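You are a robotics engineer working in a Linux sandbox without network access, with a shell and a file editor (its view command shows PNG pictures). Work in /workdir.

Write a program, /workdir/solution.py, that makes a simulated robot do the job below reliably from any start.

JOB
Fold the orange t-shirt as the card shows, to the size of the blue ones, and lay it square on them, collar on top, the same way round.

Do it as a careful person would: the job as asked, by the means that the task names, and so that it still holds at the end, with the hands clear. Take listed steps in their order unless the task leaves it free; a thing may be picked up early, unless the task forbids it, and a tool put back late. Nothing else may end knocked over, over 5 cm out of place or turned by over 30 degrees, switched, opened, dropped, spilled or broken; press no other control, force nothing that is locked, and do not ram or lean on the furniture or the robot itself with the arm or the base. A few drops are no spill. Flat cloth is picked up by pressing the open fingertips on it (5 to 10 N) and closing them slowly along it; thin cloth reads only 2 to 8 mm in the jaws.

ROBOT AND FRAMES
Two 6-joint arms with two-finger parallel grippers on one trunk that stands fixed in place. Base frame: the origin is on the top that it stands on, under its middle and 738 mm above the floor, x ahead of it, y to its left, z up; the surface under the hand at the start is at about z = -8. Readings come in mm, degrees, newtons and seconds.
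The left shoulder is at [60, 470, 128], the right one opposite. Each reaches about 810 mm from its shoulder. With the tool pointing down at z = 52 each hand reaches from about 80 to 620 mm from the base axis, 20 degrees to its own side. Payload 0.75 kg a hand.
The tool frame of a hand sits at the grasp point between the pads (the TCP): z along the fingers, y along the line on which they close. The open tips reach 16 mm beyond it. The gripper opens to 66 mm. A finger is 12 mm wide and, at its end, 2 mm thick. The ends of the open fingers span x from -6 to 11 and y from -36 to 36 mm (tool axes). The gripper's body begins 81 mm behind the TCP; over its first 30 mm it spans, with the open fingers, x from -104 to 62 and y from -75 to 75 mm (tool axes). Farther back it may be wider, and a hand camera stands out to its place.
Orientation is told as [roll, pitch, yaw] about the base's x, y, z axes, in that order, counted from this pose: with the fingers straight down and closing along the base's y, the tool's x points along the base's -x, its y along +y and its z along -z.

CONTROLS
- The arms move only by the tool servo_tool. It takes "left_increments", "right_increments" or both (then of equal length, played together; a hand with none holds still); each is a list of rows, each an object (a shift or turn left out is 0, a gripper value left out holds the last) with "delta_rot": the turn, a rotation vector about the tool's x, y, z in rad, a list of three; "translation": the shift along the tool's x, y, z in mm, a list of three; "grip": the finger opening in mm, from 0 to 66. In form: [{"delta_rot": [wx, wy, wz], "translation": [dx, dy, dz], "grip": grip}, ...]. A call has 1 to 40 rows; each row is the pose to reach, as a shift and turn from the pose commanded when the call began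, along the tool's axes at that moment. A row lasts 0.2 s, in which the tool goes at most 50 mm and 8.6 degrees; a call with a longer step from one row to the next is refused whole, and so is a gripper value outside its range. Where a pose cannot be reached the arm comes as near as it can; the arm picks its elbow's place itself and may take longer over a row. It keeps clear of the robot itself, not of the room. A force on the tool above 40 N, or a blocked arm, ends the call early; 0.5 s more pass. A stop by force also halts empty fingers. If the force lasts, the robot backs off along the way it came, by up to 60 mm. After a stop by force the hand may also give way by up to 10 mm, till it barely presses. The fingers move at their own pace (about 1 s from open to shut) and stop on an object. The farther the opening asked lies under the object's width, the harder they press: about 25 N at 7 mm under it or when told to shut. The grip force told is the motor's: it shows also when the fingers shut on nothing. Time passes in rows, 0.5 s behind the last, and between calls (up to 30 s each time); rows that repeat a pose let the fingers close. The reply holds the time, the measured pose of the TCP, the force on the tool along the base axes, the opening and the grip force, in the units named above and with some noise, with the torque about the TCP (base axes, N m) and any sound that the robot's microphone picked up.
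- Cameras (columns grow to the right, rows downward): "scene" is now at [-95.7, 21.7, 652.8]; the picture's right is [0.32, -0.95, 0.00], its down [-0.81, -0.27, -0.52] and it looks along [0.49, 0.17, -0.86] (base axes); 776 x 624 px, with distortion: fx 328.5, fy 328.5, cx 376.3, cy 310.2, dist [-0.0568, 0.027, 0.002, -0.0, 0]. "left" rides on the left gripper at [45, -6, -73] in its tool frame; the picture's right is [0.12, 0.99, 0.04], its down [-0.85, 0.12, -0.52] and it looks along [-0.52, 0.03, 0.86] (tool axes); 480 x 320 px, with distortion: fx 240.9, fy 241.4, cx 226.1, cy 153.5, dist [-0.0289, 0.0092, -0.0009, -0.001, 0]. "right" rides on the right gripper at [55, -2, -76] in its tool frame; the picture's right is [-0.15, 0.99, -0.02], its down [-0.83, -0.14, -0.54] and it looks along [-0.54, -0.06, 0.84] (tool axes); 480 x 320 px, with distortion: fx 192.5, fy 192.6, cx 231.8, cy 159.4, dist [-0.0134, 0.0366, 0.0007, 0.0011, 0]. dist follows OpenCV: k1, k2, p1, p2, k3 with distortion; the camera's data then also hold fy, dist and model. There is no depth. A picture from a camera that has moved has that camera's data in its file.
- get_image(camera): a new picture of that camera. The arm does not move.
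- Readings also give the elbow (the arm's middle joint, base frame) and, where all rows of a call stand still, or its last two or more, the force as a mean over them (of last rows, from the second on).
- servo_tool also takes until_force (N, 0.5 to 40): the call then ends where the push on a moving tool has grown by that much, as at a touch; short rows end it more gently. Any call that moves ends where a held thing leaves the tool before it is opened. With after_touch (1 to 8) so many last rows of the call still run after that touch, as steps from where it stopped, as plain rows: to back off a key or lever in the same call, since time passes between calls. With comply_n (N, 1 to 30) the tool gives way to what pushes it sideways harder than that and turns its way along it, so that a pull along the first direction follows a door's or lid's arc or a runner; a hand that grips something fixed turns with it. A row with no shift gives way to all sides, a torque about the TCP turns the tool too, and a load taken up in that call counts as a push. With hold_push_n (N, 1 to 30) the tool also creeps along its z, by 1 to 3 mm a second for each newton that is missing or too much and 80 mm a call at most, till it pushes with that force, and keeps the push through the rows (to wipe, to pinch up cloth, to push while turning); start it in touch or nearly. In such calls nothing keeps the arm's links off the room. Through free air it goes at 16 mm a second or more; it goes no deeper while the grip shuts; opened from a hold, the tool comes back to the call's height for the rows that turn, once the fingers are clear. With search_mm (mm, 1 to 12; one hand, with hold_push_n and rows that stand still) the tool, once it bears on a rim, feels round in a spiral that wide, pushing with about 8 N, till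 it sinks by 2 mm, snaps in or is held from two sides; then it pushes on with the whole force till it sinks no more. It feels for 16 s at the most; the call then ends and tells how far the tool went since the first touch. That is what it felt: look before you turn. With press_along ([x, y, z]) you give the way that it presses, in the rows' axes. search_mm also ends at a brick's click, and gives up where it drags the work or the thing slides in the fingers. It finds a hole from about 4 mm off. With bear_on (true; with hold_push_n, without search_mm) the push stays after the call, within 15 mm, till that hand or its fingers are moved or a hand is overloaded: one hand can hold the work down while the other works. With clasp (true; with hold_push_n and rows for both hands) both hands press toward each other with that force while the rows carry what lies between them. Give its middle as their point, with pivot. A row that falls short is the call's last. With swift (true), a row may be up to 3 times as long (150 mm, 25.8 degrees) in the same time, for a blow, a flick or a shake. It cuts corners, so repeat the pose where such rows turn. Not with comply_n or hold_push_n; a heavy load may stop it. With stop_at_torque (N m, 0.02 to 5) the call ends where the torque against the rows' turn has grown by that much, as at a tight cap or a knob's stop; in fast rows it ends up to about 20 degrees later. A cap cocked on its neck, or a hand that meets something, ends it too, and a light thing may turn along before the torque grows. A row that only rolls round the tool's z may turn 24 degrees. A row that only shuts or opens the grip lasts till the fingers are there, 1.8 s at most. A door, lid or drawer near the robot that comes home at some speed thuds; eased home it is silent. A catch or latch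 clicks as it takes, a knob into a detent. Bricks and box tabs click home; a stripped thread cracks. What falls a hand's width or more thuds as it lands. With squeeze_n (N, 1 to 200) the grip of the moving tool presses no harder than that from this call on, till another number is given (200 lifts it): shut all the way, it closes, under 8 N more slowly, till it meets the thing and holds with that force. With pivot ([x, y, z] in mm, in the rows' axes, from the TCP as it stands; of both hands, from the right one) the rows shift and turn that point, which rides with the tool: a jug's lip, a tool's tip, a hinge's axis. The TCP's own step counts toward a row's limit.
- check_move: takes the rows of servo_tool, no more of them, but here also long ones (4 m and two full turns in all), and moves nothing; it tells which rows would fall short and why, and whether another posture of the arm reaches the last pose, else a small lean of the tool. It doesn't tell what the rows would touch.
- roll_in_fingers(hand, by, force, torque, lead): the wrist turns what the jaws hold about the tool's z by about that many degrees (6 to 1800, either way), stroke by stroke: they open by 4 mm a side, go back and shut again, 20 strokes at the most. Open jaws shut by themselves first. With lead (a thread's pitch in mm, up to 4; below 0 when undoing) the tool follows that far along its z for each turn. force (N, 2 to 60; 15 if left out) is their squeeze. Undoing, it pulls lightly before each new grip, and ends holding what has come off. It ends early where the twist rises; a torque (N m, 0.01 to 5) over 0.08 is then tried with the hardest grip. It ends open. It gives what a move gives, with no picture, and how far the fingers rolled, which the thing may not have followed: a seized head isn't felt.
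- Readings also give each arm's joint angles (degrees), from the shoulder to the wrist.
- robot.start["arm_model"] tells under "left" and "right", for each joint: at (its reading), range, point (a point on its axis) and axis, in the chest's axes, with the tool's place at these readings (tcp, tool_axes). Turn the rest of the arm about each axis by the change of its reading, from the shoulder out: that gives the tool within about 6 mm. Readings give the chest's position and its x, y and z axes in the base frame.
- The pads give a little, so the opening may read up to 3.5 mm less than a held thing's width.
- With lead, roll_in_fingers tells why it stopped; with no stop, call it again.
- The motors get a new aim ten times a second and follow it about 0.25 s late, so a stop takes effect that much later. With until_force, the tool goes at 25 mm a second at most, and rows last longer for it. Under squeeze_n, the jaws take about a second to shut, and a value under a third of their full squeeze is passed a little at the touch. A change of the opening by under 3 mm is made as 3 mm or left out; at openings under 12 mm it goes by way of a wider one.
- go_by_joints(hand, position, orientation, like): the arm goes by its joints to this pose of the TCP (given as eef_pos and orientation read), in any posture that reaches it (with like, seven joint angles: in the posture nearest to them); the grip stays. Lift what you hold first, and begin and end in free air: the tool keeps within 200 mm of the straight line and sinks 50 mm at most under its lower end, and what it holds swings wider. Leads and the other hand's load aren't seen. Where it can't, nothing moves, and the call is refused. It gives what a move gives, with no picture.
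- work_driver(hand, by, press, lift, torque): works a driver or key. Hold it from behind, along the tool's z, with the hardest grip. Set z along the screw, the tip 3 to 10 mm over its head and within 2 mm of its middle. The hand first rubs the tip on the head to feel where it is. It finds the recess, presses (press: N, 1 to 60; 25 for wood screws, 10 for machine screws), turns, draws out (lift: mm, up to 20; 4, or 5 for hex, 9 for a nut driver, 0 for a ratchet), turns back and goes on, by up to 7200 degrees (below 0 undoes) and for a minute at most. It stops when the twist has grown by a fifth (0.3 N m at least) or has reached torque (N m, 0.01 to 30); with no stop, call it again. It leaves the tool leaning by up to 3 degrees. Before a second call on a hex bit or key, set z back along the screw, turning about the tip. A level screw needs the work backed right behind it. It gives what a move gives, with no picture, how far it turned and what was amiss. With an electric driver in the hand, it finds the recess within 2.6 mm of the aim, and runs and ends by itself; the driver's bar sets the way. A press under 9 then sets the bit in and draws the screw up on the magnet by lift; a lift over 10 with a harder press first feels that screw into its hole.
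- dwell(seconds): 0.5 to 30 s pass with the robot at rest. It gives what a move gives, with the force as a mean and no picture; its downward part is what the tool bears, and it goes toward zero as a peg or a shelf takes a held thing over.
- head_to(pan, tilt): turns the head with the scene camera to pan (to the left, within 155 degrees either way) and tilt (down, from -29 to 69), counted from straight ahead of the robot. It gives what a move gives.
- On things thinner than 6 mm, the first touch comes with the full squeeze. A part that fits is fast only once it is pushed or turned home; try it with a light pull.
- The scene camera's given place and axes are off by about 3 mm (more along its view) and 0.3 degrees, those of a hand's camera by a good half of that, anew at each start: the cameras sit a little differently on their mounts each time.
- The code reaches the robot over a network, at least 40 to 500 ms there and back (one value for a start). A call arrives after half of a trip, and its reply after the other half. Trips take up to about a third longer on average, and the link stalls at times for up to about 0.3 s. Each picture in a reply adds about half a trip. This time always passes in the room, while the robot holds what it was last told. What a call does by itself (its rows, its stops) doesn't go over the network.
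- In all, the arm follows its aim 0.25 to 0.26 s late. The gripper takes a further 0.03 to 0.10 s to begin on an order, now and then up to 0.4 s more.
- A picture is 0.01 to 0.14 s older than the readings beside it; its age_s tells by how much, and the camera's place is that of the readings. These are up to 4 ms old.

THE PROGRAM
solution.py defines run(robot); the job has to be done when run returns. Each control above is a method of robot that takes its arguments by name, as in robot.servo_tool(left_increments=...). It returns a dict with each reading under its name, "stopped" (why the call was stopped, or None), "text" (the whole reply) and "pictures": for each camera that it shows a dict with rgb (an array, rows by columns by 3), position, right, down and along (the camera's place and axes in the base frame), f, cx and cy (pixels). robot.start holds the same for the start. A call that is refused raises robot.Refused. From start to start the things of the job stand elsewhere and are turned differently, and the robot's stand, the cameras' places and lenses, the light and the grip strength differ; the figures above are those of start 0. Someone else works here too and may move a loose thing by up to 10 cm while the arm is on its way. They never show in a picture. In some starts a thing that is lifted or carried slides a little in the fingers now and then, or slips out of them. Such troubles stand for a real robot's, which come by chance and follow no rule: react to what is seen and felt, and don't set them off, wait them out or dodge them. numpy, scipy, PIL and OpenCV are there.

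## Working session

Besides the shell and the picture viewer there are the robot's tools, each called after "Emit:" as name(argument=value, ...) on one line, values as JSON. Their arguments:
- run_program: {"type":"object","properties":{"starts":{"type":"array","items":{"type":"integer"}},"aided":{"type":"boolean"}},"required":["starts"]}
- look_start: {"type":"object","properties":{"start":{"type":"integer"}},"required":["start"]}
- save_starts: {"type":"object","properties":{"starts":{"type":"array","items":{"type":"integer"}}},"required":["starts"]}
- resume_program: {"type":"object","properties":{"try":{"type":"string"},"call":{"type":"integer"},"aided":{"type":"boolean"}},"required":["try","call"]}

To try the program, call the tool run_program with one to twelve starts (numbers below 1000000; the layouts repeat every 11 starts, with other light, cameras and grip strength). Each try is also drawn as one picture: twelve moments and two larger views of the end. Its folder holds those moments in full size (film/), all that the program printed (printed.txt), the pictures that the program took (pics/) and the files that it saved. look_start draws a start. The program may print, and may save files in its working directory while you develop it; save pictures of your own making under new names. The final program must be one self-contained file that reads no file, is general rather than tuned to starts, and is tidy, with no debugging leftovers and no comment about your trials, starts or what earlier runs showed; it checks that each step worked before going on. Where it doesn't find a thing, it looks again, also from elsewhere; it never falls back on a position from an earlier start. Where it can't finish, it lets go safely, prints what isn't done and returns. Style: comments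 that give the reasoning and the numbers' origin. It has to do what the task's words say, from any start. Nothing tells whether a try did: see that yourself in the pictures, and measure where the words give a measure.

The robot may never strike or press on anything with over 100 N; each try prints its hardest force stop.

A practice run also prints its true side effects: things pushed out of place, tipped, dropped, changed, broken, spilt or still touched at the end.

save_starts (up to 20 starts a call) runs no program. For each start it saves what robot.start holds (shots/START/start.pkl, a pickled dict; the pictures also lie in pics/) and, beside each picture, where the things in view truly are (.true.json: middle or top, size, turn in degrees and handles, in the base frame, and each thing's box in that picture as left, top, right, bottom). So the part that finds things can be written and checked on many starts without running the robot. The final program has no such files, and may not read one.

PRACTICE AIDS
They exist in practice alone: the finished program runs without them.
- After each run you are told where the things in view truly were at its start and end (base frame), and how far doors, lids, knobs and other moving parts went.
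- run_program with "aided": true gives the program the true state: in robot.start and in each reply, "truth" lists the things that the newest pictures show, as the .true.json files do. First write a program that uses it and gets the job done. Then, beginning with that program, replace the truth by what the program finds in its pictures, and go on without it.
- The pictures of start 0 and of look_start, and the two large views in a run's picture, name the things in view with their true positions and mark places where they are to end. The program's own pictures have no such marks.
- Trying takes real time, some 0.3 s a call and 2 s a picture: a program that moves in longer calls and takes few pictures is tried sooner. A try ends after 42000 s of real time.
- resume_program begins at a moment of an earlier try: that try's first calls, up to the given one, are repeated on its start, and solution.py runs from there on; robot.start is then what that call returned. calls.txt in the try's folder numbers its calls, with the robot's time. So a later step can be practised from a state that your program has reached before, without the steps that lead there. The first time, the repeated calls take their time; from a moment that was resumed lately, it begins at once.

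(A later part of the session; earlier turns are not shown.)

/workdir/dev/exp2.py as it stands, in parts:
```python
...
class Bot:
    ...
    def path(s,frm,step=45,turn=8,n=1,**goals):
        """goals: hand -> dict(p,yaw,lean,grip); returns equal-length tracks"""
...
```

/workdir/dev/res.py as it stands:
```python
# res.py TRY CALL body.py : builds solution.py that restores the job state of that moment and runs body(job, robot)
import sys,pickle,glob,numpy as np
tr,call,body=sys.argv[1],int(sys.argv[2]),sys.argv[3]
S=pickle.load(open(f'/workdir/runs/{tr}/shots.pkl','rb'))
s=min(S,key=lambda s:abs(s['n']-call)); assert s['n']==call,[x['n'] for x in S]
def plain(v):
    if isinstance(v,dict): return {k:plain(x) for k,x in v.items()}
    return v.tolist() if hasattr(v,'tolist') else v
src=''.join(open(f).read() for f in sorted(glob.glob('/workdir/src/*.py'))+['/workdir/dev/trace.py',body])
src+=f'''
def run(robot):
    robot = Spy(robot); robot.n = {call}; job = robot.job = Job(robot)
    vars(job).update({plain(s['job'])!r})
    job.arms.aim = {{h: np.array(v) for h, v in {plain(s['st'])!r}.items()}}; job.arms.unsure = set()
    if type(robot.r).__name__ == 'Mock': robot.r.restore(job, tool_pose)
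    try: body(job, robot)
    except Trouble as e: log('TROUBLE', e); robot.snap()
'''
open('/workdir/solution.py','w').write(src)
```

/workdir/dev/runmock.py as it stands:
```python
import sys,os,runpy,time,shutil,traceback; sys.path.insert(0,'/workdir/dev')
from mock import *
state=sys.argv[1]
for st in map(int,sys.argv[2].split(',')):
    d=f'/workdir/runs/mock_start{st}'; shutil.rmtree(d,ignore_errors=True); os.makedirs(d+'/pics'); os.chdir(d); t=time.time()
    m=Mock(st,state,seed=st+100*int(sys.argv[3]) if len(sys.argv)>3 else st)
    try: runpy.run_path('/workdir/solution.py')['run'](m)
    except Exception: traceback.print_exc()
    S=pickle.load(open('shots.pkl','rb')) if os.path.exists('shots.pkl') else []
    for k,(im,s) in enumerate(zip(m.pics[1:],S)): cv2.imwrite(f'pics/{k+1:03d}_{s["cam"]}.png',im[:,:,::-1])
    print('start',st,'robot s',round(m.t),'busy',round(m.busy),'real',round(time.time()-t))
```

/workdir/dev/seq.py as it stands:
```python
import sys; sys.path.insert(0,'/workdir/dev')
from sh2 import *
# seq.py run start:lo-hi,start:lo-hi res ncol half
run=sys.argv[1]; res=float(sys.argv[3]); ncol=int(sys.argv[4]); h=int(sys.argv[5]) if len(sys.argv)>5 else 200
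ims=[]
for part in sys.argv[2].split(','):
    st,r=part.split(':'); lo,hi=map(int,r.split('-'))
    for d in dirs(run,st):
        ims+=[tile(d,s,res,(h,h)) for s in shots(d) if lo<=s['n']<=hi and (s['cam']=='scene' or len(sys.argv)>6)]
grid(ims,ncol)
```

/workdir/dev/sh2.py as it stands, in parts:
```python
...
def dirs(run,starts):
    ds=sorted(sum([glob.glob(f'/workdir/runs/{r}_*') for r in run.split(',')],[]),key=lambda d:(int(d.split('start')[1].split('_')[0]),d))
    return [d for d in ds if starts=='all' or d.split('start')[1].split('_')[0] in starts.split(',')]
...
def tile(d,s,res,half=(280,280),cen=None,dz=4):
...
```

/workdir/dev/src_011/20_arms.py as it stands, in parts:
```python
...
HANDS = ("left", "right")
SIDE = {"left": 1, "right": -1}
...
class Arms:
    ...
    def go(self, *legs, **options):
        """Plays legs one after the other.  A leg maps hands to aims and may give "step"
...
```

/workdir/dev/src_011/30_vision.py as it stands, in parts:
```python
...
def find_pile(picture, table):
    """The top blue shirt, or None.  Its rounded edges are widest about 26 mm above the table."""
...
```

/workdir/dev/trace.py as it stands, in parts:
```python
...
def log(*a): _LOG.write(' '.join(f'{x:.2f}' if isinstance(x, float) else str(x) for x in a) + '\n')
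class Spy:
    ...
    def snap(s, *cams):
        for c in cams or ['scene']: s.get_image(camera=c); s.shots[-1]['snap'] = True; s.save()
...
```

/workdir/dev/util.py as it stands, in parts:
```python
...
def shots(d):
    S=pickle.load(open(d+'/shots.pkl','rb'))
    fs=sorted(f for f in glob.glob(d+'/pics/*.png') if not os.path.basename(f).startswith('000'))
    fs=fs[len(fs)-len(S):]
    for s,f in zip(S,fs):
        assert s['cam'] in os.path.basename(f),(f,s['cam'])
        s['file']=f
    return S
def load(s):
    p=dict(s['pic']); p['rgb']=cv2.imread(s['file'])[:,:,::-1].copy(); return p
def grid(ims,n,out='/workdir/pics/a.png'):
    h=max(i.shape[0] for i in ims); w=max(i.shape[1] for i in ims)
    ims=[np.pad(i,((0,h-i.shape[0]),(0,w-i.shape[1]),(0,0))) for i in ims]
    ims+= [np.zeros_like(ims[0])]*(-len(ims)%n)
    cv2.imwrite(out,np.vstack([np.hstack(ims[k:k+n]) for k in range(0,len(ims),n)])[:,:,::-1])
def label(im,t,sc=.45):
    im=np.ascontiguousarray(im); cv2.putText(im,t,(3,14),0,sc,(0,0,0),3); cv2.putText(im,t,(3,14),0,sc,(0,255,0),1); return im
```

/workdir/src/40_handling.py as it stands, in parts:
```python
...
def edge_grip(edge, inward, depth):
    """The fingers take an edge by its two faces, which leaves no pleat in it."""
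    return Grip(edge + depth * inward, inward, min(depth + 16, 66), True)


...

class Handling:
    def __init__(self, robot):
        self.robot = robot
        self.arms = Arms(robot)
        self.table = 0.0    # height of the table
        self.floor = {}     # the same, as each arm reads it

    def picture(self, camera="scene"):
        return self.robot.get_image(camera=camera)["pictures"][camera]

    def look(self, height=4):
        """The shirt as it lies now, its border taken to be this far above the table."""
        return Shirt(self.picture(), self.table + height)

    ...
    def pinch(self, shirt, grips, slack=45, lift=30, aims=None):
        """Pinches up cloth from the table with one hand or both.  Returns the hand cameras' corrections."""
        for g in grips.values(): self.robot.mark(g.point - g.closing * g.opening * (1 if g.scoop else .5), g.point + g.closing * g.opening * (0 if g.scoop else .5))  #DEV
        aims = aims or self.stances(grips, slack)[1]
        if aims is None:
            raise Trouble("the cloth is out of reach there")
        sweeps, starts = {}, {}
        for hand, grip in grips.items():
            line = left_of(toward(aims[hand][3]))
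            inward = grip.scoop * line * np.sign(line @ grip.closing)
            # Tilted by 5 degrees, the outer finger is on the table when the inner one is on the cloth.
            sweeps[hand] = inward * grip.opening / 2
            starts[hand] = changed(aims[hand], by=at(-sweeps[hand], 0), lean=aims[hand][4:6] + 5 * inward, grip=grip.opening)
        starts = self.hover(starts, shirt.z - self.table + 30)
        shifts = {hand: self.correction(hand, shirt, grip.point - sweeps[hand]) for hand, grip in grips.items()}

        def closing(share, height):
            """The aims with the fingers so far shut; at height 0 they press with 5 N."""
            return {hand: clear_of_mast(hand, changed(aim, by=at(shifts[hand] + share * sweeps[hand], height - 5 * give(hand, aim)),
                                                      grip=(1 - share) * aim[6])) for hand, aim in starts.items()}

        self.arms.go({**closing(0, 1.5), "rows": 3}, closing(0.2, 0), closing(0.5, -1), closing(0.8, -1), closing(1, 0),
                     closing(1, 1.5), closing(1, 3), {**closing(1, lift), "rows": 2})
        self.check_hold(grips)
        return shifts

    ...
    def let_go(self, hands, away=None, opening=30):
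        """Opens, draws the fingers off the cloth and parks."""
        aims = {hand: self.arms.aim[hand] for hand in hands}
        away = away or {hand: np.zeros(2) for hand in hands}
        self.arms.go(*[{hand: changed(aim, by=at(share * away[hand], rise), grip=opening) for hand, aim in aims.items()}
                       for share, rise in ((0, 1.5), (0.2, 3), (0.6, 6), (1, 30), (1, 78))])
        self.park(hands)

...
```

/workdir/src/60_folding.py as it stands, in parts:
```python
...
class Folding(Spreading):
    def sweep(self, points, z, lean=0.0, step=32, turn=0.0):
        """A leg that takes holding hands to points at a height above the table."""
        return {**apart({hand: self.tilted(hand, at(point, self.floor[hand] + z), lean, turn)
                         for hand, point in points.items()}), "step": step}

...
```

```bash
cd /workdir && cut -c1-220 runs/015_start6/log.txt; head -3 runs/015_start6/calls.txt | cut -c1-200; tail -2 runs/015_start6/calls.txt | cut -c1-200; python3 dev/seq.py 015 6:0-999 1.3 6 230
```

```text
63 t=None r=1 get_i body [[128, -167, -3], [107, 150, -1], [408, 194, -3], [440, -242, 7], [525, 1, -3]] open 0.92 top 28.0
64 t=130.4 r=5 servo fold_side.pinch.hover | l [467.7 184.3 23.4 -33.7 -3.5 -3.8 39. ] g0 F[ 1 -1 3] | r [116.9 141.9 23.5 129.4 -15.2 17.7 35.5] g0 F[1 3 4]
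65 t=None r=6 get_i fold_side.pinch.correction
   note [-11.  -2.] [467.6 180. ]
66 t=None r=7 get_i fold_side.pinch.correction
   note [-11.  11.] [116.3 144.4]
67 t=133.7 r=33 servo body.fold_side.pinch | l [445.6 166.7 -4.4 -33.6 -3.6 -3.4 2.7] g5 F[-3 5 0] | r [114.4 156.7 2.2 128.9 -15.3 18.9 5.5] g4 F[ -1 -12 5]
68 t=None r=35 get_i body.fold_side
69 t=None r=37 get_i body.fold_side
fold [-0.  0.] 78.47 66.56 [True, False]
70 t=136.1 r=54 servo body.fold_side | l [444.3 87.6 79.4 -34.2 9.7 10.7 2.6] g5 F[-8 10 0] | r [101.2 86.9 54.9 130.1 -12. 48. 3.2] g34 F[ 3 14 -5]
71 t=None r=56 get_i body.fold_side [[112, -164, -3], [90, 92, 56], [412, 127, 58], [428, -231, 8], [507, 17, -3]] open 0.75 top 89.0
72 t=137.7 r=69 servo body.fold_side | l [445.8 28.1 14.8 -34.2 13.8 2.2 2.6] g4 F[ 1 -2 4] | r [103.1 41.7 14.4 129.9 -13.5 41.3 3.2] g33 F[0 3 4]
73 t=None r=72 get_i body.fold_side [[112, -164, -3], [92, 47, 14], [427, 73, 15], [428, -231, 8], [507, 17, -3]] open 0.7 top 27.0
74 t=None r=74 get_i body.fold_side
75 t=139.8 r=88 servo body.fold_side.let_go | l [447. 9.7 69.3 -34.2 16.1 -1. 23.6] g0 F[ 1 -2 -6] | r [ 98.3 15. 75.9 129.3 -14.1 39.4 24.2] g0 F[-1 0 -7]
76 t=144.5 r=92 servo fold_side.let_go.park | l [299.2 439.6 225.4 -0.1 -0.8 0.3 51.2] g0 F[ 7 -1 2] | r [ 297.3 -439.2 225.5 0.2 -0.8 -0. 51.2] g0 F[-6 0 -8]
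77 t=None r=93 get_i body [[112, -164, -3], [93, 36, 23], [423, 74, 16], [428, -231, 8], [507, 17, -3]] open 0.71 top 32.0
78 t=149.5 r=97 servo fold_side.pinch.hover | l [ 121. -153.6 21.6 -136.5 -17.4 -15.7 33.2] g0 F[-2 8 2] | r [ 428.6 -235.1 27.4 20.9 -2.3 4.3 39.2] g0 F[2 1 4]
79 t=None r=98 get_i fold_side.pinch.correction
   note [-2.  4.] [ 429.1 -234.5]
80 t=None r=99 get_i fold_side.pinch.correction
   note [-5. -8.] [ 118.7 -156. ]
81 t=152.7 r=121 servo body.fold_side.pinch | l [ 117.6 -163.9 -6.4 -135.9 -17.4 -17.9 2.9] g32 F[ 5 -22 5] | r [ 417.5 -217.2 -1.8 21.1 -2.8 4. 2.8] g11 F[-6 -4 -1]
82 t=None r=123 get_i body.fold_side
83 t=None r=126 get_i body.fold_side
fold [ 0. -0.] 122.05 54.23 [True, False]
84 t=155.2 r=147 servo body.fold_side | l [ 104.3 -106.3 43.1 -137.5 -9.3 -47.8 2.9] g33 F[ 2 -12 -6] | r [416.4 -92.5 111. 21.6 6.5 -14.2 2.8] g11 F[-12 -17 -5]
85 t=None r=149 get_i body.fold_side [[106, -113, 48], [96, 31, 24], [425, 61, 16], [420, -93, 120], [505, 0, -2]] open 0.54 top 121.0
86 t=157.3 r=166 servo body.fold_side | l [ 104.1 -74. 11.3 -137. -13.9 -43.3 2.9] g34 F[-1 -1 3] | r [414.5 10.1 17.1 21.5 14.4 0.5 2.8] g11 F[3 3 5]
87 t=None r=168 get_i body.fold_side [[106, -82, 16], [96, 30, 24], [426, 61, 16], [417, 7, 25], [505, 0, -2]] open 0.49 top 33.0
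88 t=None r=172 get_i body.fold_side
89 t=159.3 r=188 servo body.fold_side.let_go | l [ 102.2 -49.9 71.7 -135.9 -13.8 -41.4 23.9] g0 F[-2 0 -6] | r [413.7 26.4 68. 21.4 16.4 3.6 23.8] g0 F[ 0 0 -6]
90 t=162.4 r=193 servo fold_side.let_go.park | r [ 301. -440.4 222.8 0. -1.1 -0.2 50.4] g0 F[ 3 1 -2]
91 t=164.6 r=195 go_by let_go.park.jump | l [302.3 438.1 226.2 -0.3 -0.5 -0.1 23.9] g0 F[ 7 -1 2]
92 t=None r=196 get_i body [[102, -64, 11], [96, 31, 24], [426, 61, 15], [410, 29, 24], [505, 0, -2]] open 0.49 top 33.0
strip 178.05 416.23 -0.77
93 t=168.8 r=199 servo fold_hem_up.pinch.hover | l [ 92.8 44.7 31.7 -105.9 -3.9 -31.7 40.9] g0 F[ 1 -2 4] | r [100.7 -62.9 34.2 104.3 -3.1 31.9 41.4] g0 F[1 1 4]
94 t=None r=199 get_i fold_hem_up.pinch.correction
   note [2. 8.] [91.8 44. ]
95 t=None r=200 get_i fold_hem_up.pinch.correction
   note [ 1. -2.] [100.6 -62.2]
96 t=172.1 r=230 servo body.fold_hem_up.pinch | l [ 110.6 46.9 -0.3 -106.2 -4.4 -30.9 3. ] g5 F[ 3 -8 -2] | r [119.7 -55.8 5.2 104.7 -3.2 32.1 2.5] g11 F[ 2 10 3]
97 t=None r=232 get_i body.fold_hem_up
98 t=None r=235 get_i body.fold_hem_up
99 t=175.1 r=260 servo body.fold_hem_up | l [ 210. 55.8 180.9 -105.8 -1.1 -26.6 2.6] g5 F[-5 7 -2] | r [205.9 -67.4 183.3 104.3 0. 26.8 2.5] g11 F[-4 -8 -3]
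100 t=None r=262 get_i body.fold_hem_up [[204, -65, 182], [231, 3, 189], [363, 60, 15], [348, 28, 23], [445, 1, -3]] open 0.31 top 197.0
collar [434.2  48.6] (np.float64(343.3366068492094), np.float64(59.536055046606656))
101 t=178.1 r=290 servo body.fold_hem_up | l [ 415.4 62.2 17.6 -105.6 -16.6 -24.8 2.8] g4 F[-11 8 2] | r [413.4 -54.1 15.8 104. -14.4 27. 2.3] g11 F[-12 -8 3]
102 t=None r=293 get_i body.fold_hem_up [[407, -51, 21], [423, 32, 10], [374, 59, 5], [361, 31, 13], [445, 0, -2]] open 0.26 top 40.0
103 t=179.9 r=309 servo body.fold_hem_up.let_go | l [ 445.1 61.7 77.7 -105.2 -17.1 -24. 25.8] g0 F[ 1 0 -6] | r [440.7 -56.5 76.4 103.6 -15.1 26.1 26.3] g0 F[ 1 1 -6]
104 t=184.1 r=315 servo fold_hem_up.let_go.park | l [301. 436.4 226.4 -0.3 -1. 0.1 49.8] g0 F[ 9 -2 3] | r [ 301.1 -440.2 227.5 0.2 -0.7 -0.1 50.9] g0 F[6 2 0]
105 t=None r=316 get_i body [[440, -43, 21], [424, 30, 8], [375, 58, 7], [360, 30, 14], [446, 0, -3]] open 0.26 top 40.0
packet 181.54 208.68 -4.36
106 t=187.9 r=318 servo turn_over.pinch.hover | l [437.6 45.4 35.6 -94.2 -7.2 -22.9 55.8] g0 F[ 1 -1 4] | r [424.8 -79.6 37.2 85.5 -3. 31.6 56.9] g0 F[2 1 4]
107 t=None r=319 get_i turn_over.pinch.correction
   note [-1. 12.] [438.3  43. ]
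108 t=None r=319 get_i turn_over.pinch.correction
   note [ 5. -5.] [425.9 -76.9]
109 t=191.2 r=352 servo body.turn_over.pinch | l [414. 56.3 0.3 -93.3 -6.5 -23.9 7.9] g20 F[ 3 -2 4] | r [410. -78.9 4.3 84.7 -1.9 32.7 3.7] g33 F[11 6 4]
110 t=None r=355 get_i body.turn_over [[434, -34, 35], [419, 39, 16], [380, 52, 3], [368, 25, 13], [425, 11, 8]] open 0.22 top 46.0
111 t=None r=359 get_i body.turn_over
112 t=None r=362 get_i body.turn_over
113 t=194.0 r=393 servo body.turn_over | l [395.1 60.6 195.6 -94.5 5.3 -19.4 7.1] g17 F[ 2 -3 -5] | r [390.8 -78.5 199.3 85.8 4.8 18. 3.6] g32 F[ 2 2 -6]
114 t=None r=396 get_i body.turn_over [[288, 122, 66], [392, 42, 209], [395, 58, 152], [384, 25, 137], [400, 13, 201]] open 0.13 top 223.0
115 t=196.0 r=416 servo body.turn_over | l [304.4 66.9 102.6 -94.3 28.1 -24.7 7. ] g17 F[ 5 -13 -2] | r [301. -73.9 104.5 85.6 29.5 20.6 3.5] g33 F[ 5 14 -2]
116 t=None r=419 get_i body.turn_over [[352, 139, 10], [299, 51, 112], [326, 61, 43], [314, 23, 34], [310, 20, 109]] open 0.17 top 126.0
117 t=198.1 r=445 servo body.turn_over | l [199.3 74.5 12.6 -94.9 42.3 -22.2 7.3] g19 F[ 3 -2 6] | r [193.1 -66. 12.6 86.2 36. 23.9 3.5] g32 F[-1 4 3]
118 t=None r=448 get_i body.turn_over [[321, 152, 7], [191, 62, 15], [252, 72, 10], [264, 34, 9], [202, 32, 18]] open 0.24 top 41.0
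119 t=200.1 r=466 servo body.turn_over.let_go | l [158.6 84.6 75.9 -95.2 42.1 -20.4 40.3] g0 F[ 1 -1 -7] | r [154.2 -69.9 75.8 86.3 35.8 22. 40.5] g0 F[ 0 0 -7]
120 t=203.3 r=469 servo turn_over.let_go.park | r [ 297.4 -436.8 226.9 0.2 -0.7 0.1 49.5] g0 F[-7 -1 -6]
121 t=205.9 r=471 go_by let_go.park.jump | l [299.3 439.7 221.9 -0.1 -1.4 0.7 40.3] g0 F[ 2 -1 -6]
122 t=None r=472 get_i body [[321, 152, 7], [188, 64, 14], [254, 74, 11], [266, 34, 8], [176, 42, 11]] open 0.26 top 39.0
1 2.0 s go_by_joints
2 3.7 s go_by_joints
3 4.9 s head_to
121 205.9 s go_by_joints
122 206.1 s get_image
```

View /workdir/pics/a.png

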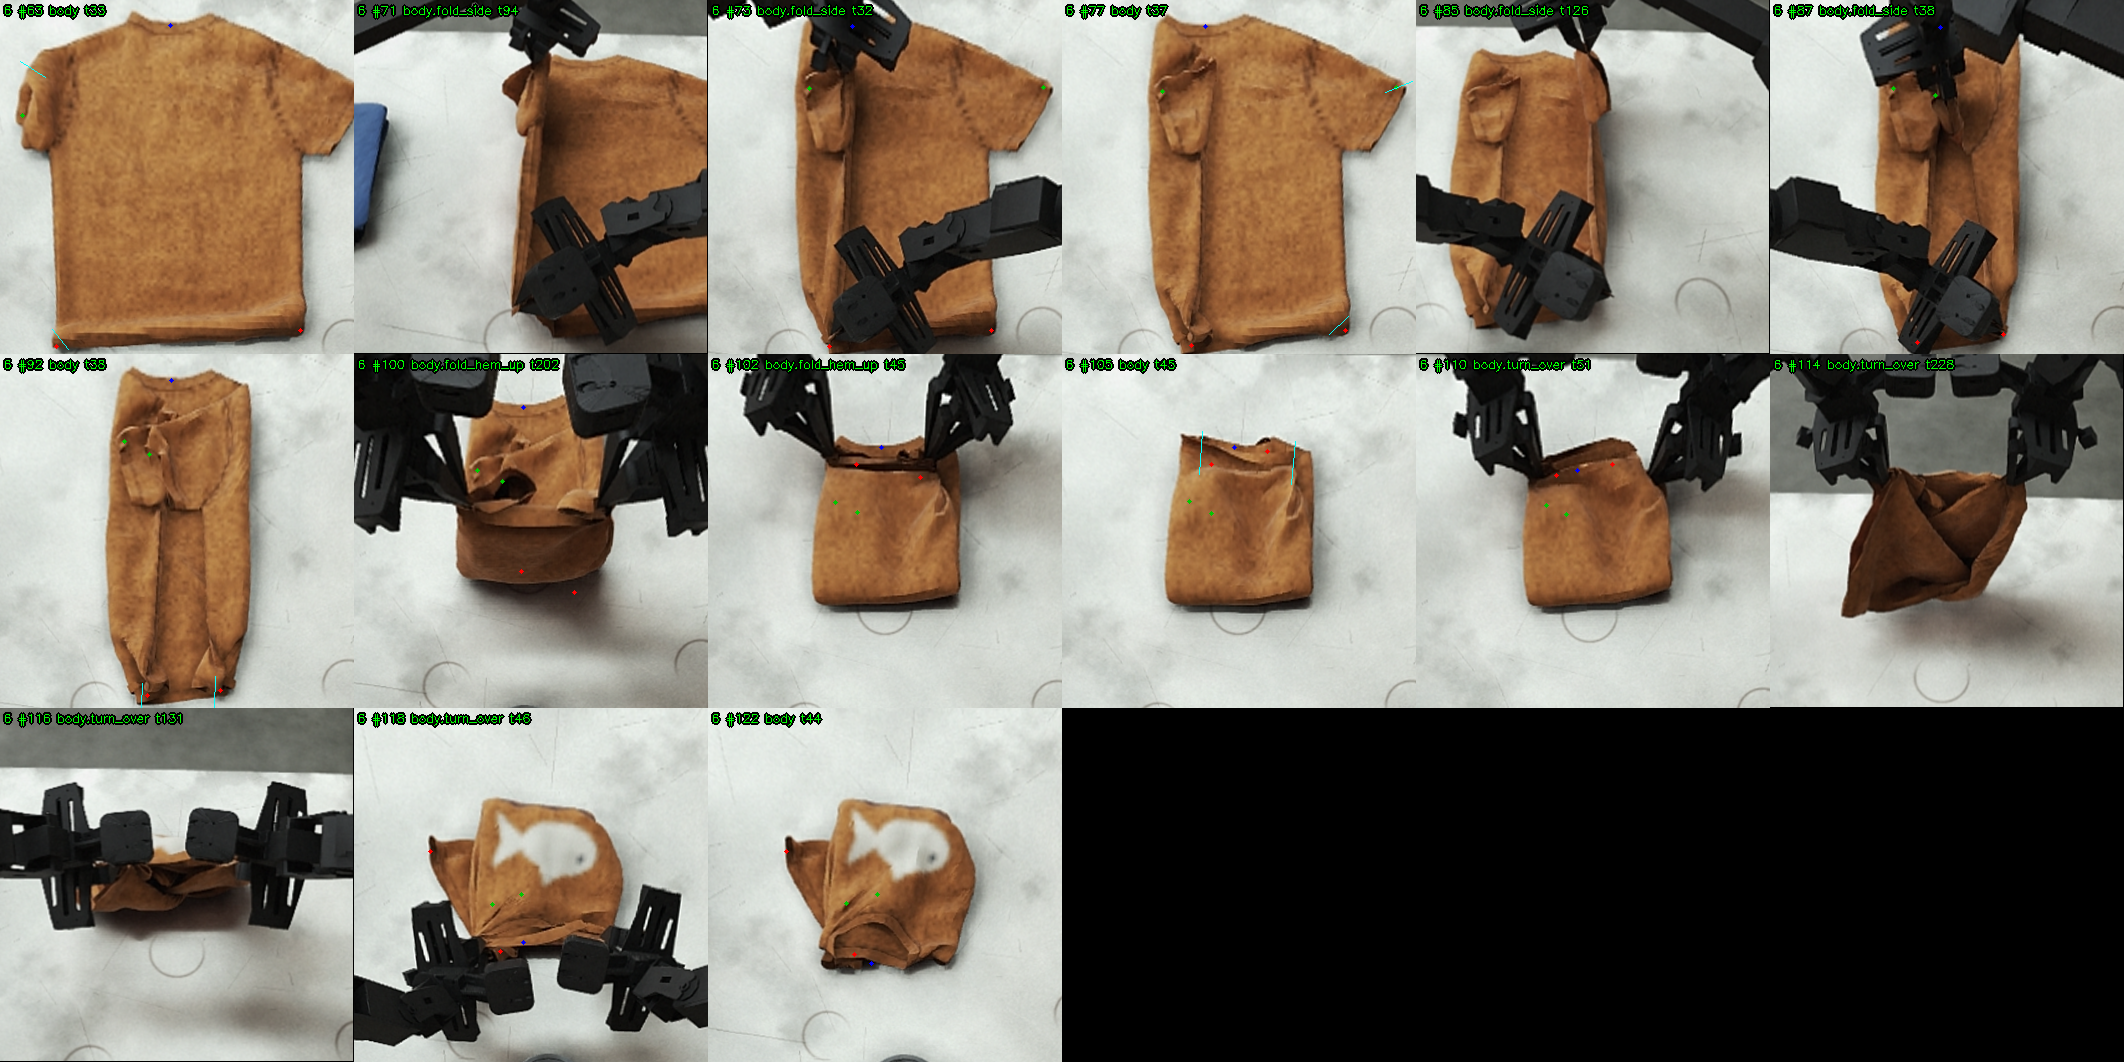

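```bash
cd /workdir && python3 - <<'E'
import sys; sys.path.insert(0,'dev')
from sh2 import *
S=shots('runs/015_start6'); ims=[]
for s in S:
    if s['cam']!='scene' and s['n'] in (79,82,83,88,94,95,97,98,107,108,111,112):
        ims.append(label(load(s)['rgb'],f"{s['n']} {s['cam']}"))
grid(ims,4)
E
grep -B3 "held thing left" runs/011_start*/log.txt runs/010_start*/log.txt | grep -v "TROUBLE\|note\|get_i\|^--" | cut -c1-230 | head -30
```

```text
runs/011_start17/log.txt-76 t=142.7 r=1771 servo lay_by_corners.pinch | l [124. 144.9 -6. -61.6 0.4 0.8 11.8] g0 F[-2 -1 2] | r [ 99.4 -124.2 -2.7 27.9 0.1 0.4 10.1] g1 F[-1 0 3]
runs/011_start17/log.txt:   TEXT ['stopped in row 6 (left hand): the held thing left the tool; the commanded pose is now the measured one']
runs/011_start3/log.txt-81 t=186.5 r=1647 servo draw_sleeves.pinch | l [ 471.2 153. -7.1 -119.6 -0.6 0.4 5.5] g3 F[ 3 -3 2] | r [ 445. -175.3 -5.5 124.4 0.6 0.5 8.5] g1 F[0 1 2]
runs/011_start3/log.txt:   TEXT ['stopped in row 6 (right hand): the held thing left the tool; the commanded pose is now the measured one']
runs/011_start5/log.txt-32 t=62.0 r=765 servo lay_diagonally | l [363.4 48.5 312.6 -83.5 12.5 -17.8 7.3] g4 F[-1 1 -7] | r [ 358.7 -344.4 320.9 90.6 -0.7 -0.3 4.9] g23 F[-10 -4 -10]
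runs/011_start5/log.txt-33 t=62.8 r=784 servo lay_diagonally.stretch | l [362.1 67.1 314.6 -83.5 12.5 -17.9 7.5] g4 F[ 11 -17 10] | r [ 363. -359.3 320. 91.1 -1.1 -0.3 4.9] g22 F[12 6 8]
runs/011_start5/log.txt-34 t=64.3 r=806 servo lay_diagonally.stretch | l [364.8 91.5 315.3 -83. 12.9 -17.8 0. ] g22 F[ 5 -5 6] | r [ 363.1 -383.1 320.5 90.6 -1.1 -0.3 4.9] g23 F[1 0 2]
runs/011_start5/log.txt:   TEXT ['stopped in row 1 (left hand): the held thing left the tool; the commanded pose is now the measured one']
runs/011_start5/log.txt-131 t=249.8 r=3055 servo draw_sleeves.pinch | l [443.1 87.6 -8.9 37.8 0.6 -0.5 8.1] g3 F[ 2 -3 3] | r [ 478.5 -185.5 -9.2 116.4 0.9 0.8 4.4] g12 F[-2 -1 3]
runs/011_start5/log.txt:   TEXT ['stopped in row 6 (right hand): the held thing left the tool; the commanded pose is now the measured one']
runs/011_start7/log.txt-77 t=167.8 r=1848 servo draw_sleeves.pinch | l [ 420.8 213.2 -7.1 -115.3 -0.6 0.8 4.1] g0 F[ 1 0 -1] | r [ 413.3 -170.8 -3.2 116.1 0.4 0.4 4.1] g10 F[4 3 5]
runs/011_start7/log.txt:   TEXT ['stopped in row 6 (right hand): the held thing left the tool; the commanded pose is now the measured one']
runs/010_start9/log.txt-85 t=190.9 r=2352 servo lay_diagonally.stretch | l [360.6 39.6 322.3 -91.4 16. -25.3 4.4] g4 F[ 10 -16 10] | r [ 361.9 -411.8 331. 81.3 -1.3 -0.4 5.3] g3 F[10 4 8]
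runs/010_start9/log.txt-86 t=192.0 r=2363 servo lay_diagonally.stretch | l [359.1 51.2 323.1 -91.5 15.9 -25.4 4.4] g5 F[ 10 -15 10] | r [ 362. -426.2 331.5 81.2 -1.3 -0.3 3.9] g0 F[11 2 8]
runs/010_start9/log.txt-87 t=193.4 r=2379 servo lay_diagonally | l [370.1 57.7 323.5 -91.4 16.8 -25.2 4.4] g5 F[ 2 -1 1] | r [ 368.7 -427.3 330.8 81.1 -0.9 -0.4 0. ] g21 F[3 0 4]
runs/010_start9/log.txt:   TEXT ['stopped in row 1 (right hand): the held thing left the tool; the commanded pose is now the measured one']
```

View /workdir/pics/a.png

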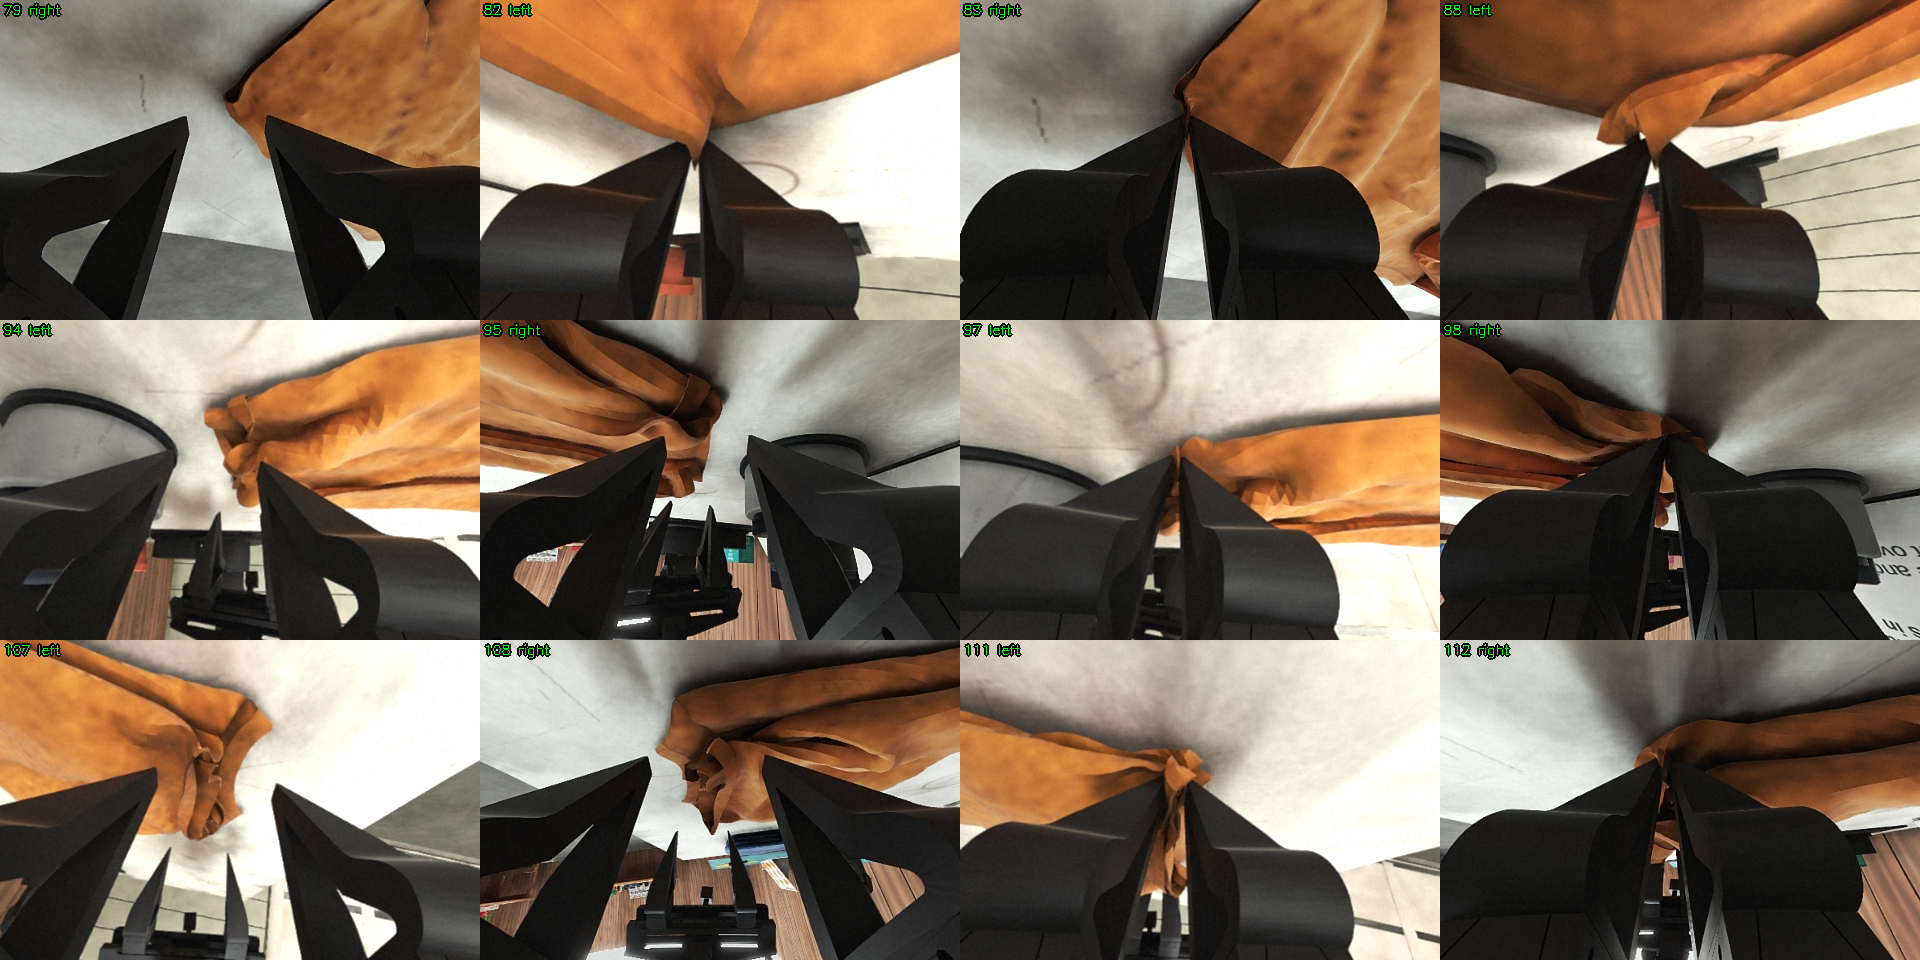

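```bash
cd /workdir && python3 - <<'E'
import glob,re,collections,numpy as np
D=collections.defaultdict(list)
for f in glob.glob('runs/01[01]_start*/log.txt'):
    L=[l for l in open(f) if ' servo ' in l]
    for a,b in zip(L,L[1:]):
        tag=a.split()[4]
        if tag.endswith('.pinch') or tag=='draw_out':
            for h in 'lr':
                m=re.search(r'\| '+h+r' \[([^\]]*)\] g(\d+)',a); n=re.search(r'\| '+h+r' \[([^\]]*)\] g(\d+)',b)
                if m and n:
                    o=float(n.group(1).split()[-1])
                    if 0.5<o<20: D[tag.split('.')[-2] if '.' in tag else tag].append((o,int(n.group(2))))
for k,v in D.items(): print(k,len(v),' '.join(f'{o}:{g}' for o,g in sorted(v)))
E
```

```text
draw_out 23 1.8:28 2.1:20 3.5:10 3.8:22 4.0:3 4.1:22 4.2:10 4.5:3 4.5:6 4.5:33 4.8:7 4.8:33 4.9:2 4.9:27 5.0:6 5.2:33 5.4:4 6.2:8 6.5:11 6.5:17 7.1:28 7.4:20 7.7:7
lay_diagonally 38 1.5:20 1.8:28 2.2:33 2.3:26 2.7:25 2.9:34 3.0:21 3.0:25 3.0:32 3.2:8 3.2:33 3.2:33 3.3:20 3.4:27 3.4:32 3.6:21 3.6:24 3.6:28 3.9:4 3.9:20 4.1:26 4.1:27 4.2:33 4.2:33 4.2:33 4.3:26 4.6:22 4.8:4 4.9:29 4.9:29 5.1:33 5.2:18 5.3:17 5.5:14 5.7:4 6.2:17 7.8:27 8.3:18
pass_on 68 2.0:29 2.2:33 2.3:16 2.7:22 2.7:33 2.8:24 2.9:29 2.9:29 2.9:33 3.0:19 3.0:20 3.0:33 3.1:28 3.2:7 3.2:19 3.2:22 3.2:27 3.2:32 3.2:33 3.2:33 3.3:19 3.3:21 3.3:23 3.3:26 3.3:33 3.5:7 3.5:9 3.5:9 3.5:23 3.5:27 3.5:33 3.5:33 3.6:13 3.6:21 3.6:23 3.6:34 3.8:6 3.8:8 3.8:11 3.8:14 3.8:20 3.8:30 3.9:4 3.9:9 3.9:17 4.1:6 4.1:7 4.1:32 4.1:33 4.2:28 4.2:29 4.2:33 4.2:33 4.3:25 4.4:4 4.4:29 4.5:8 4.7:29 4.8:17 4.8:18 4.9:13 4.9:23 5.1:18 5.1:22 5.2:18 5.3:20 5.4:4 7.3:4
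lay_by_corners 70 1.8:21 1.9:15 1.9:17 2.0:7 2.0:7 2.0:21 2.0:21 2.0:32 2.1:13 2.1:17 2.1:18 2.1:21 2.2:21 2.2:25 2.2:26 2.2:30 2.2:32 2.2:32 2.2:33 2.3:16 2.3:22 2.4:27 2.4:33 2.5:20 2.5:28 2.5:29 2.5:29 2.5:29 2.5:31 2.5:32 2.6:8 2.6:8 2.6:22 2.6:22 2.6:28 2.6:33 2.7:14 2.7:24 2.7:30 2.7:33 2.7:33 2.9:14 2.9:16 2.9:20 2.9:22 2.9:28 3.0:24 3.0:26 3.0:33 3.1:27 3.1:28 3.1:29 3.2:22 3.2:22 3.2:25 3.2:28 3.3:21 3.4:16 3.4:28 3.4:33 3.5:18 3.5:20 3.5:24 3.7:33 3.8:22 3.9:29 3.9:29 4.1:22 4.9:34 6.2:25
lay_by_side 12 1.0:26 1.7:28 1.9:33 2.2:29 2.5:29 3.2:22 3.2:24 3.3:33 3.5:8 3.5:25 3.7:27 5.5:4
fetch 7 2.2:33 2.7:12 2.7:16 3.1:12 3.7:8 3.9:33 7.0:19
lay_by_hem 24 1.2:28 1.9:4 2.0:7 2.6:9 2.6:14 2.7:4 2.7:10 2.7:21 2.8:13 2.8:29 2.9:6 2.9:22 3.0:13 3.0:25 3.0:33 3.1:29 3.1:33 3.2:7 3.3:3 3.3:4 3.5:22 3.6:28 3.8:12 4.5:4
fold_hem_up 6 1.5:20 2.9:10 3.7:32 3.9:26 4.1:22 4.1:22
turn_onto_pile 3 2.8:33 3.9:9 4.6:14
hang_by_shoulders 16 1.8:7 2.3:12 2.8:33 2.9:7 3.0:25 3.3:13 3.4:13 3.5:29 3.6:6 3.6:13 3.6:33 3.8:4 3.8:5 3.8:8 3.8:11 4.4:4
carry_over 44 1.9:25 2.0:29 2.1:21 2.1:33 2.1:33 2.2:22 2.2:29 2.5:30 2.6:26 2.7:9 2.7:14 2.9:4 3.0:21 3.1:3 3.1:32 3.1:33 3.2:29 3.2:34 3.3:8 3.3:21 3.3:21 3.3:32 3.4:8 3.4:33 3.5:22 3.5:25 3.5:25 3.5:25 3.5:25 3.5:33 3.9:21 4.1:7 4.1:22 4.3:11 4.4:6 4.4:9 4.4:10 4.5:3 4.5:5 4.5:10 4.9:7 4.9:32 4.9:33 6.7:27
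fold_side 22 1.5:29 1.9:27 1.9:33 2.2:33 2.3:6 2.4:33 2.5:9 2.6:6 2.6:27 2.6:33 2.6:34 2.7:4 2.7:10 3.2:11 3.2:22 3.3:30 3.3:33 3.4:6 3.8:22 4.3:4 6.0:4 6.3:2
draw_sleeves 4 3.5:23 4.4:22 4.4:25 4.6:2
turn_face_down 2 2.2:33 3.2:25
```

```bash
cd /workdir && python3 - <<'E'
import sys; sys.path.insert(0,'dev')
from sh2 import *
ims=[]
for d in dirs('011','2,3,4,6,7,8,9,17'):
    S=[s for s in shots(d) if s['cam']=='scene']
    for a,b in zip(S,S[1:]):
        if a.get('snap') and 'lay_by' in a['tag'] and b['T']['lies_open']>.74: ims+=[tile(d,a,2.6,(280,280)),tile(d,b,2.6,(280,280))]
grid(ims[:32],8)
E
```

```text
(no output)
```

View /workdir/pics/a.png

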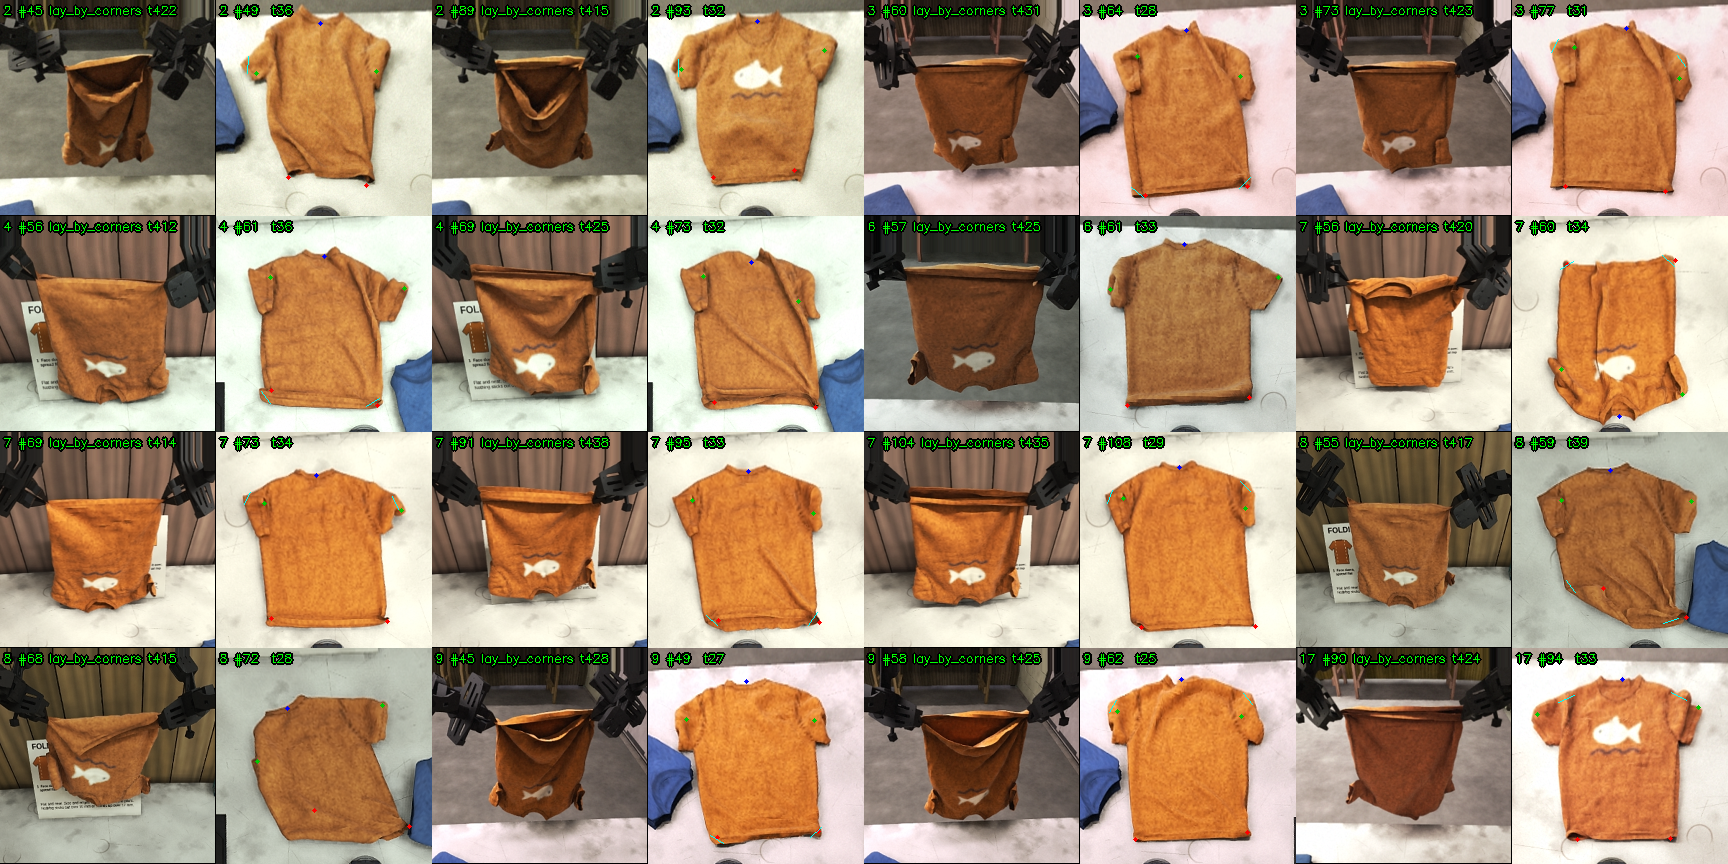

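```bash
cd /workdir && python3 - <<'E'
p='/workdir/src/40_handling.py'; s=open(p).read()
s=s.replace('''{**closing(1, lift), "rows": 2})
''','''{**closing(1, lift), "rows": 2}, **self.pinch_options)
''').replace('''class Handling:
''','''class Handling:
    pinch_options = {}  #DEV
''')
open(p,'w').write(s)
E
cat > dev/b2.py <<'E'
def body(job, robot):
    arms = job.arms; shirt = job.look(14); job.pile = find_pile(shirt.picture, job.table)
    job.pinch_options = dict(squeeze_n=20)
    grips = {'left': edge_grip(np.array([448, 54.]), np.array([-1., 0]), 40), 'right': edge_grip(np.array([446, -48.]), np.array([-1., 0]), 40)}
    shifts = job.pinch(shirt, grips, slack=30, lift=14)
    def leg(x, z, lean=0):
        return job.sweep({hand: np.array([x, 3 + SIDE[hand] * 56]) + shifts[hand] for hand in HANDS}, z, lean * np.array([1., 0]))
    arms.go(leg(400, 120), leg(410, 225))
    robot.snap()
    arms.go(leg(390, 170, 15), leg(320, 110, 30), leg(250, 50, 45), leg(225, 16, 45))
    robot.snap('scene', 'left')
    job.let_go(HANDS, away={hand: np.array([-40., 0]) for hand in HANDS}, opening=40)
    job.look(14)
E
python3 dev/res.py 015_start6 105 dev/b2.py && python3 dev/runmock.py down 6 && grep "TROUBLE\|GAP" runs/mock_start6/log.txt
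```

```text
start 6 robot s 10 busy 3 real 1
TROUBLE the hands would be in each other's way
```

Emit:
resume_program(try="015_start6", call=105, aided=true)

```text
start 6: the program ran to its end; ended at 192 s after 6 calls; force stops 0; side effects: cp tee is still touched; picture: runs/016_start6/film.png
truly, at the start (base frame, mm): orange t-shirt middle [270.0, 3.0, 24.0], its own corners (two of the hem, then the upper outer ends) [[277.0, 54.0, -3.0], [289.0, -11.0, -4.0], [312.0, -75.0, -3.0], [217.0, 57.0, -3.0]], the middle of its top edge [270.0, -54.0, 17.0], 20% lying open; folded blue t-shirt middle [293.0, 385.0, 25.0]; folded blue t-shirt middle [287.0, 390.0, 5.0]
truly, at the end (base frame, mm): orange t-shirt middle [338.0, -6.0, 8.0], its own corners (two of the hem, then the upper outer ends) [[423.0, -50.0, 26.0], [425.0, 29.0, 7.0], [375.0, 57.0, 6.0], [361.0, 30.0, 14.0]], the middle of its top edge [436.0, -6.0, -1.0], 25% lying open; folded blue t-shirt middle [293.0, 385.0, 25.0]; folded blue t-shirt middle [287.0, 390.0, 5.0]
```

```bash
cd /workdir && cut -c1-200 runs/016_start6/log.txt; python3 dev/seq.py 016 6:0-999 0.9 4 170 all
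```

```text
106 t=None r=1 get_i body [[440, -43, 21], [424, 30, 8], [375, 58, 7], [360, 30, 14], [446, 0, -3]] open 0.26 top 40.0
107 t=188.3 r=4 servo body.pinch.hover | l [435.6 56.7 35.8 -90. -5.2 -31.4 55.8] g0 F[ 1 -1 3] | r [433. -50.6 36.5 90. -5.2 31.3 56.9] g0 F[2 1 4]
108 t=None r=4 get_i body.pinch.correction
   note [-5. 17.] [436.  54.]
109 t=None r=6 get_i body.pinch.correction
   note [ 6. -5.] [434. -48.]
110 t=192.0 r=46 servo body.pinch | l [410.4 76.1 -4.8 -88.8 -4.7 -31.6 0. ] g18 F[13 -5 2] | r [417.4 -50.4 8.3 88.9 -4.4 32.7 6.7] g26 F[8 5 8]
TROUBLE the left hand holds nothing
111 t=None r=48 get_i [[423, -50, 26], [425, 29, 7], [375, 57, 6], [361, 30, 14], [436, -6, -1]] open 0.25 top 39.0
```

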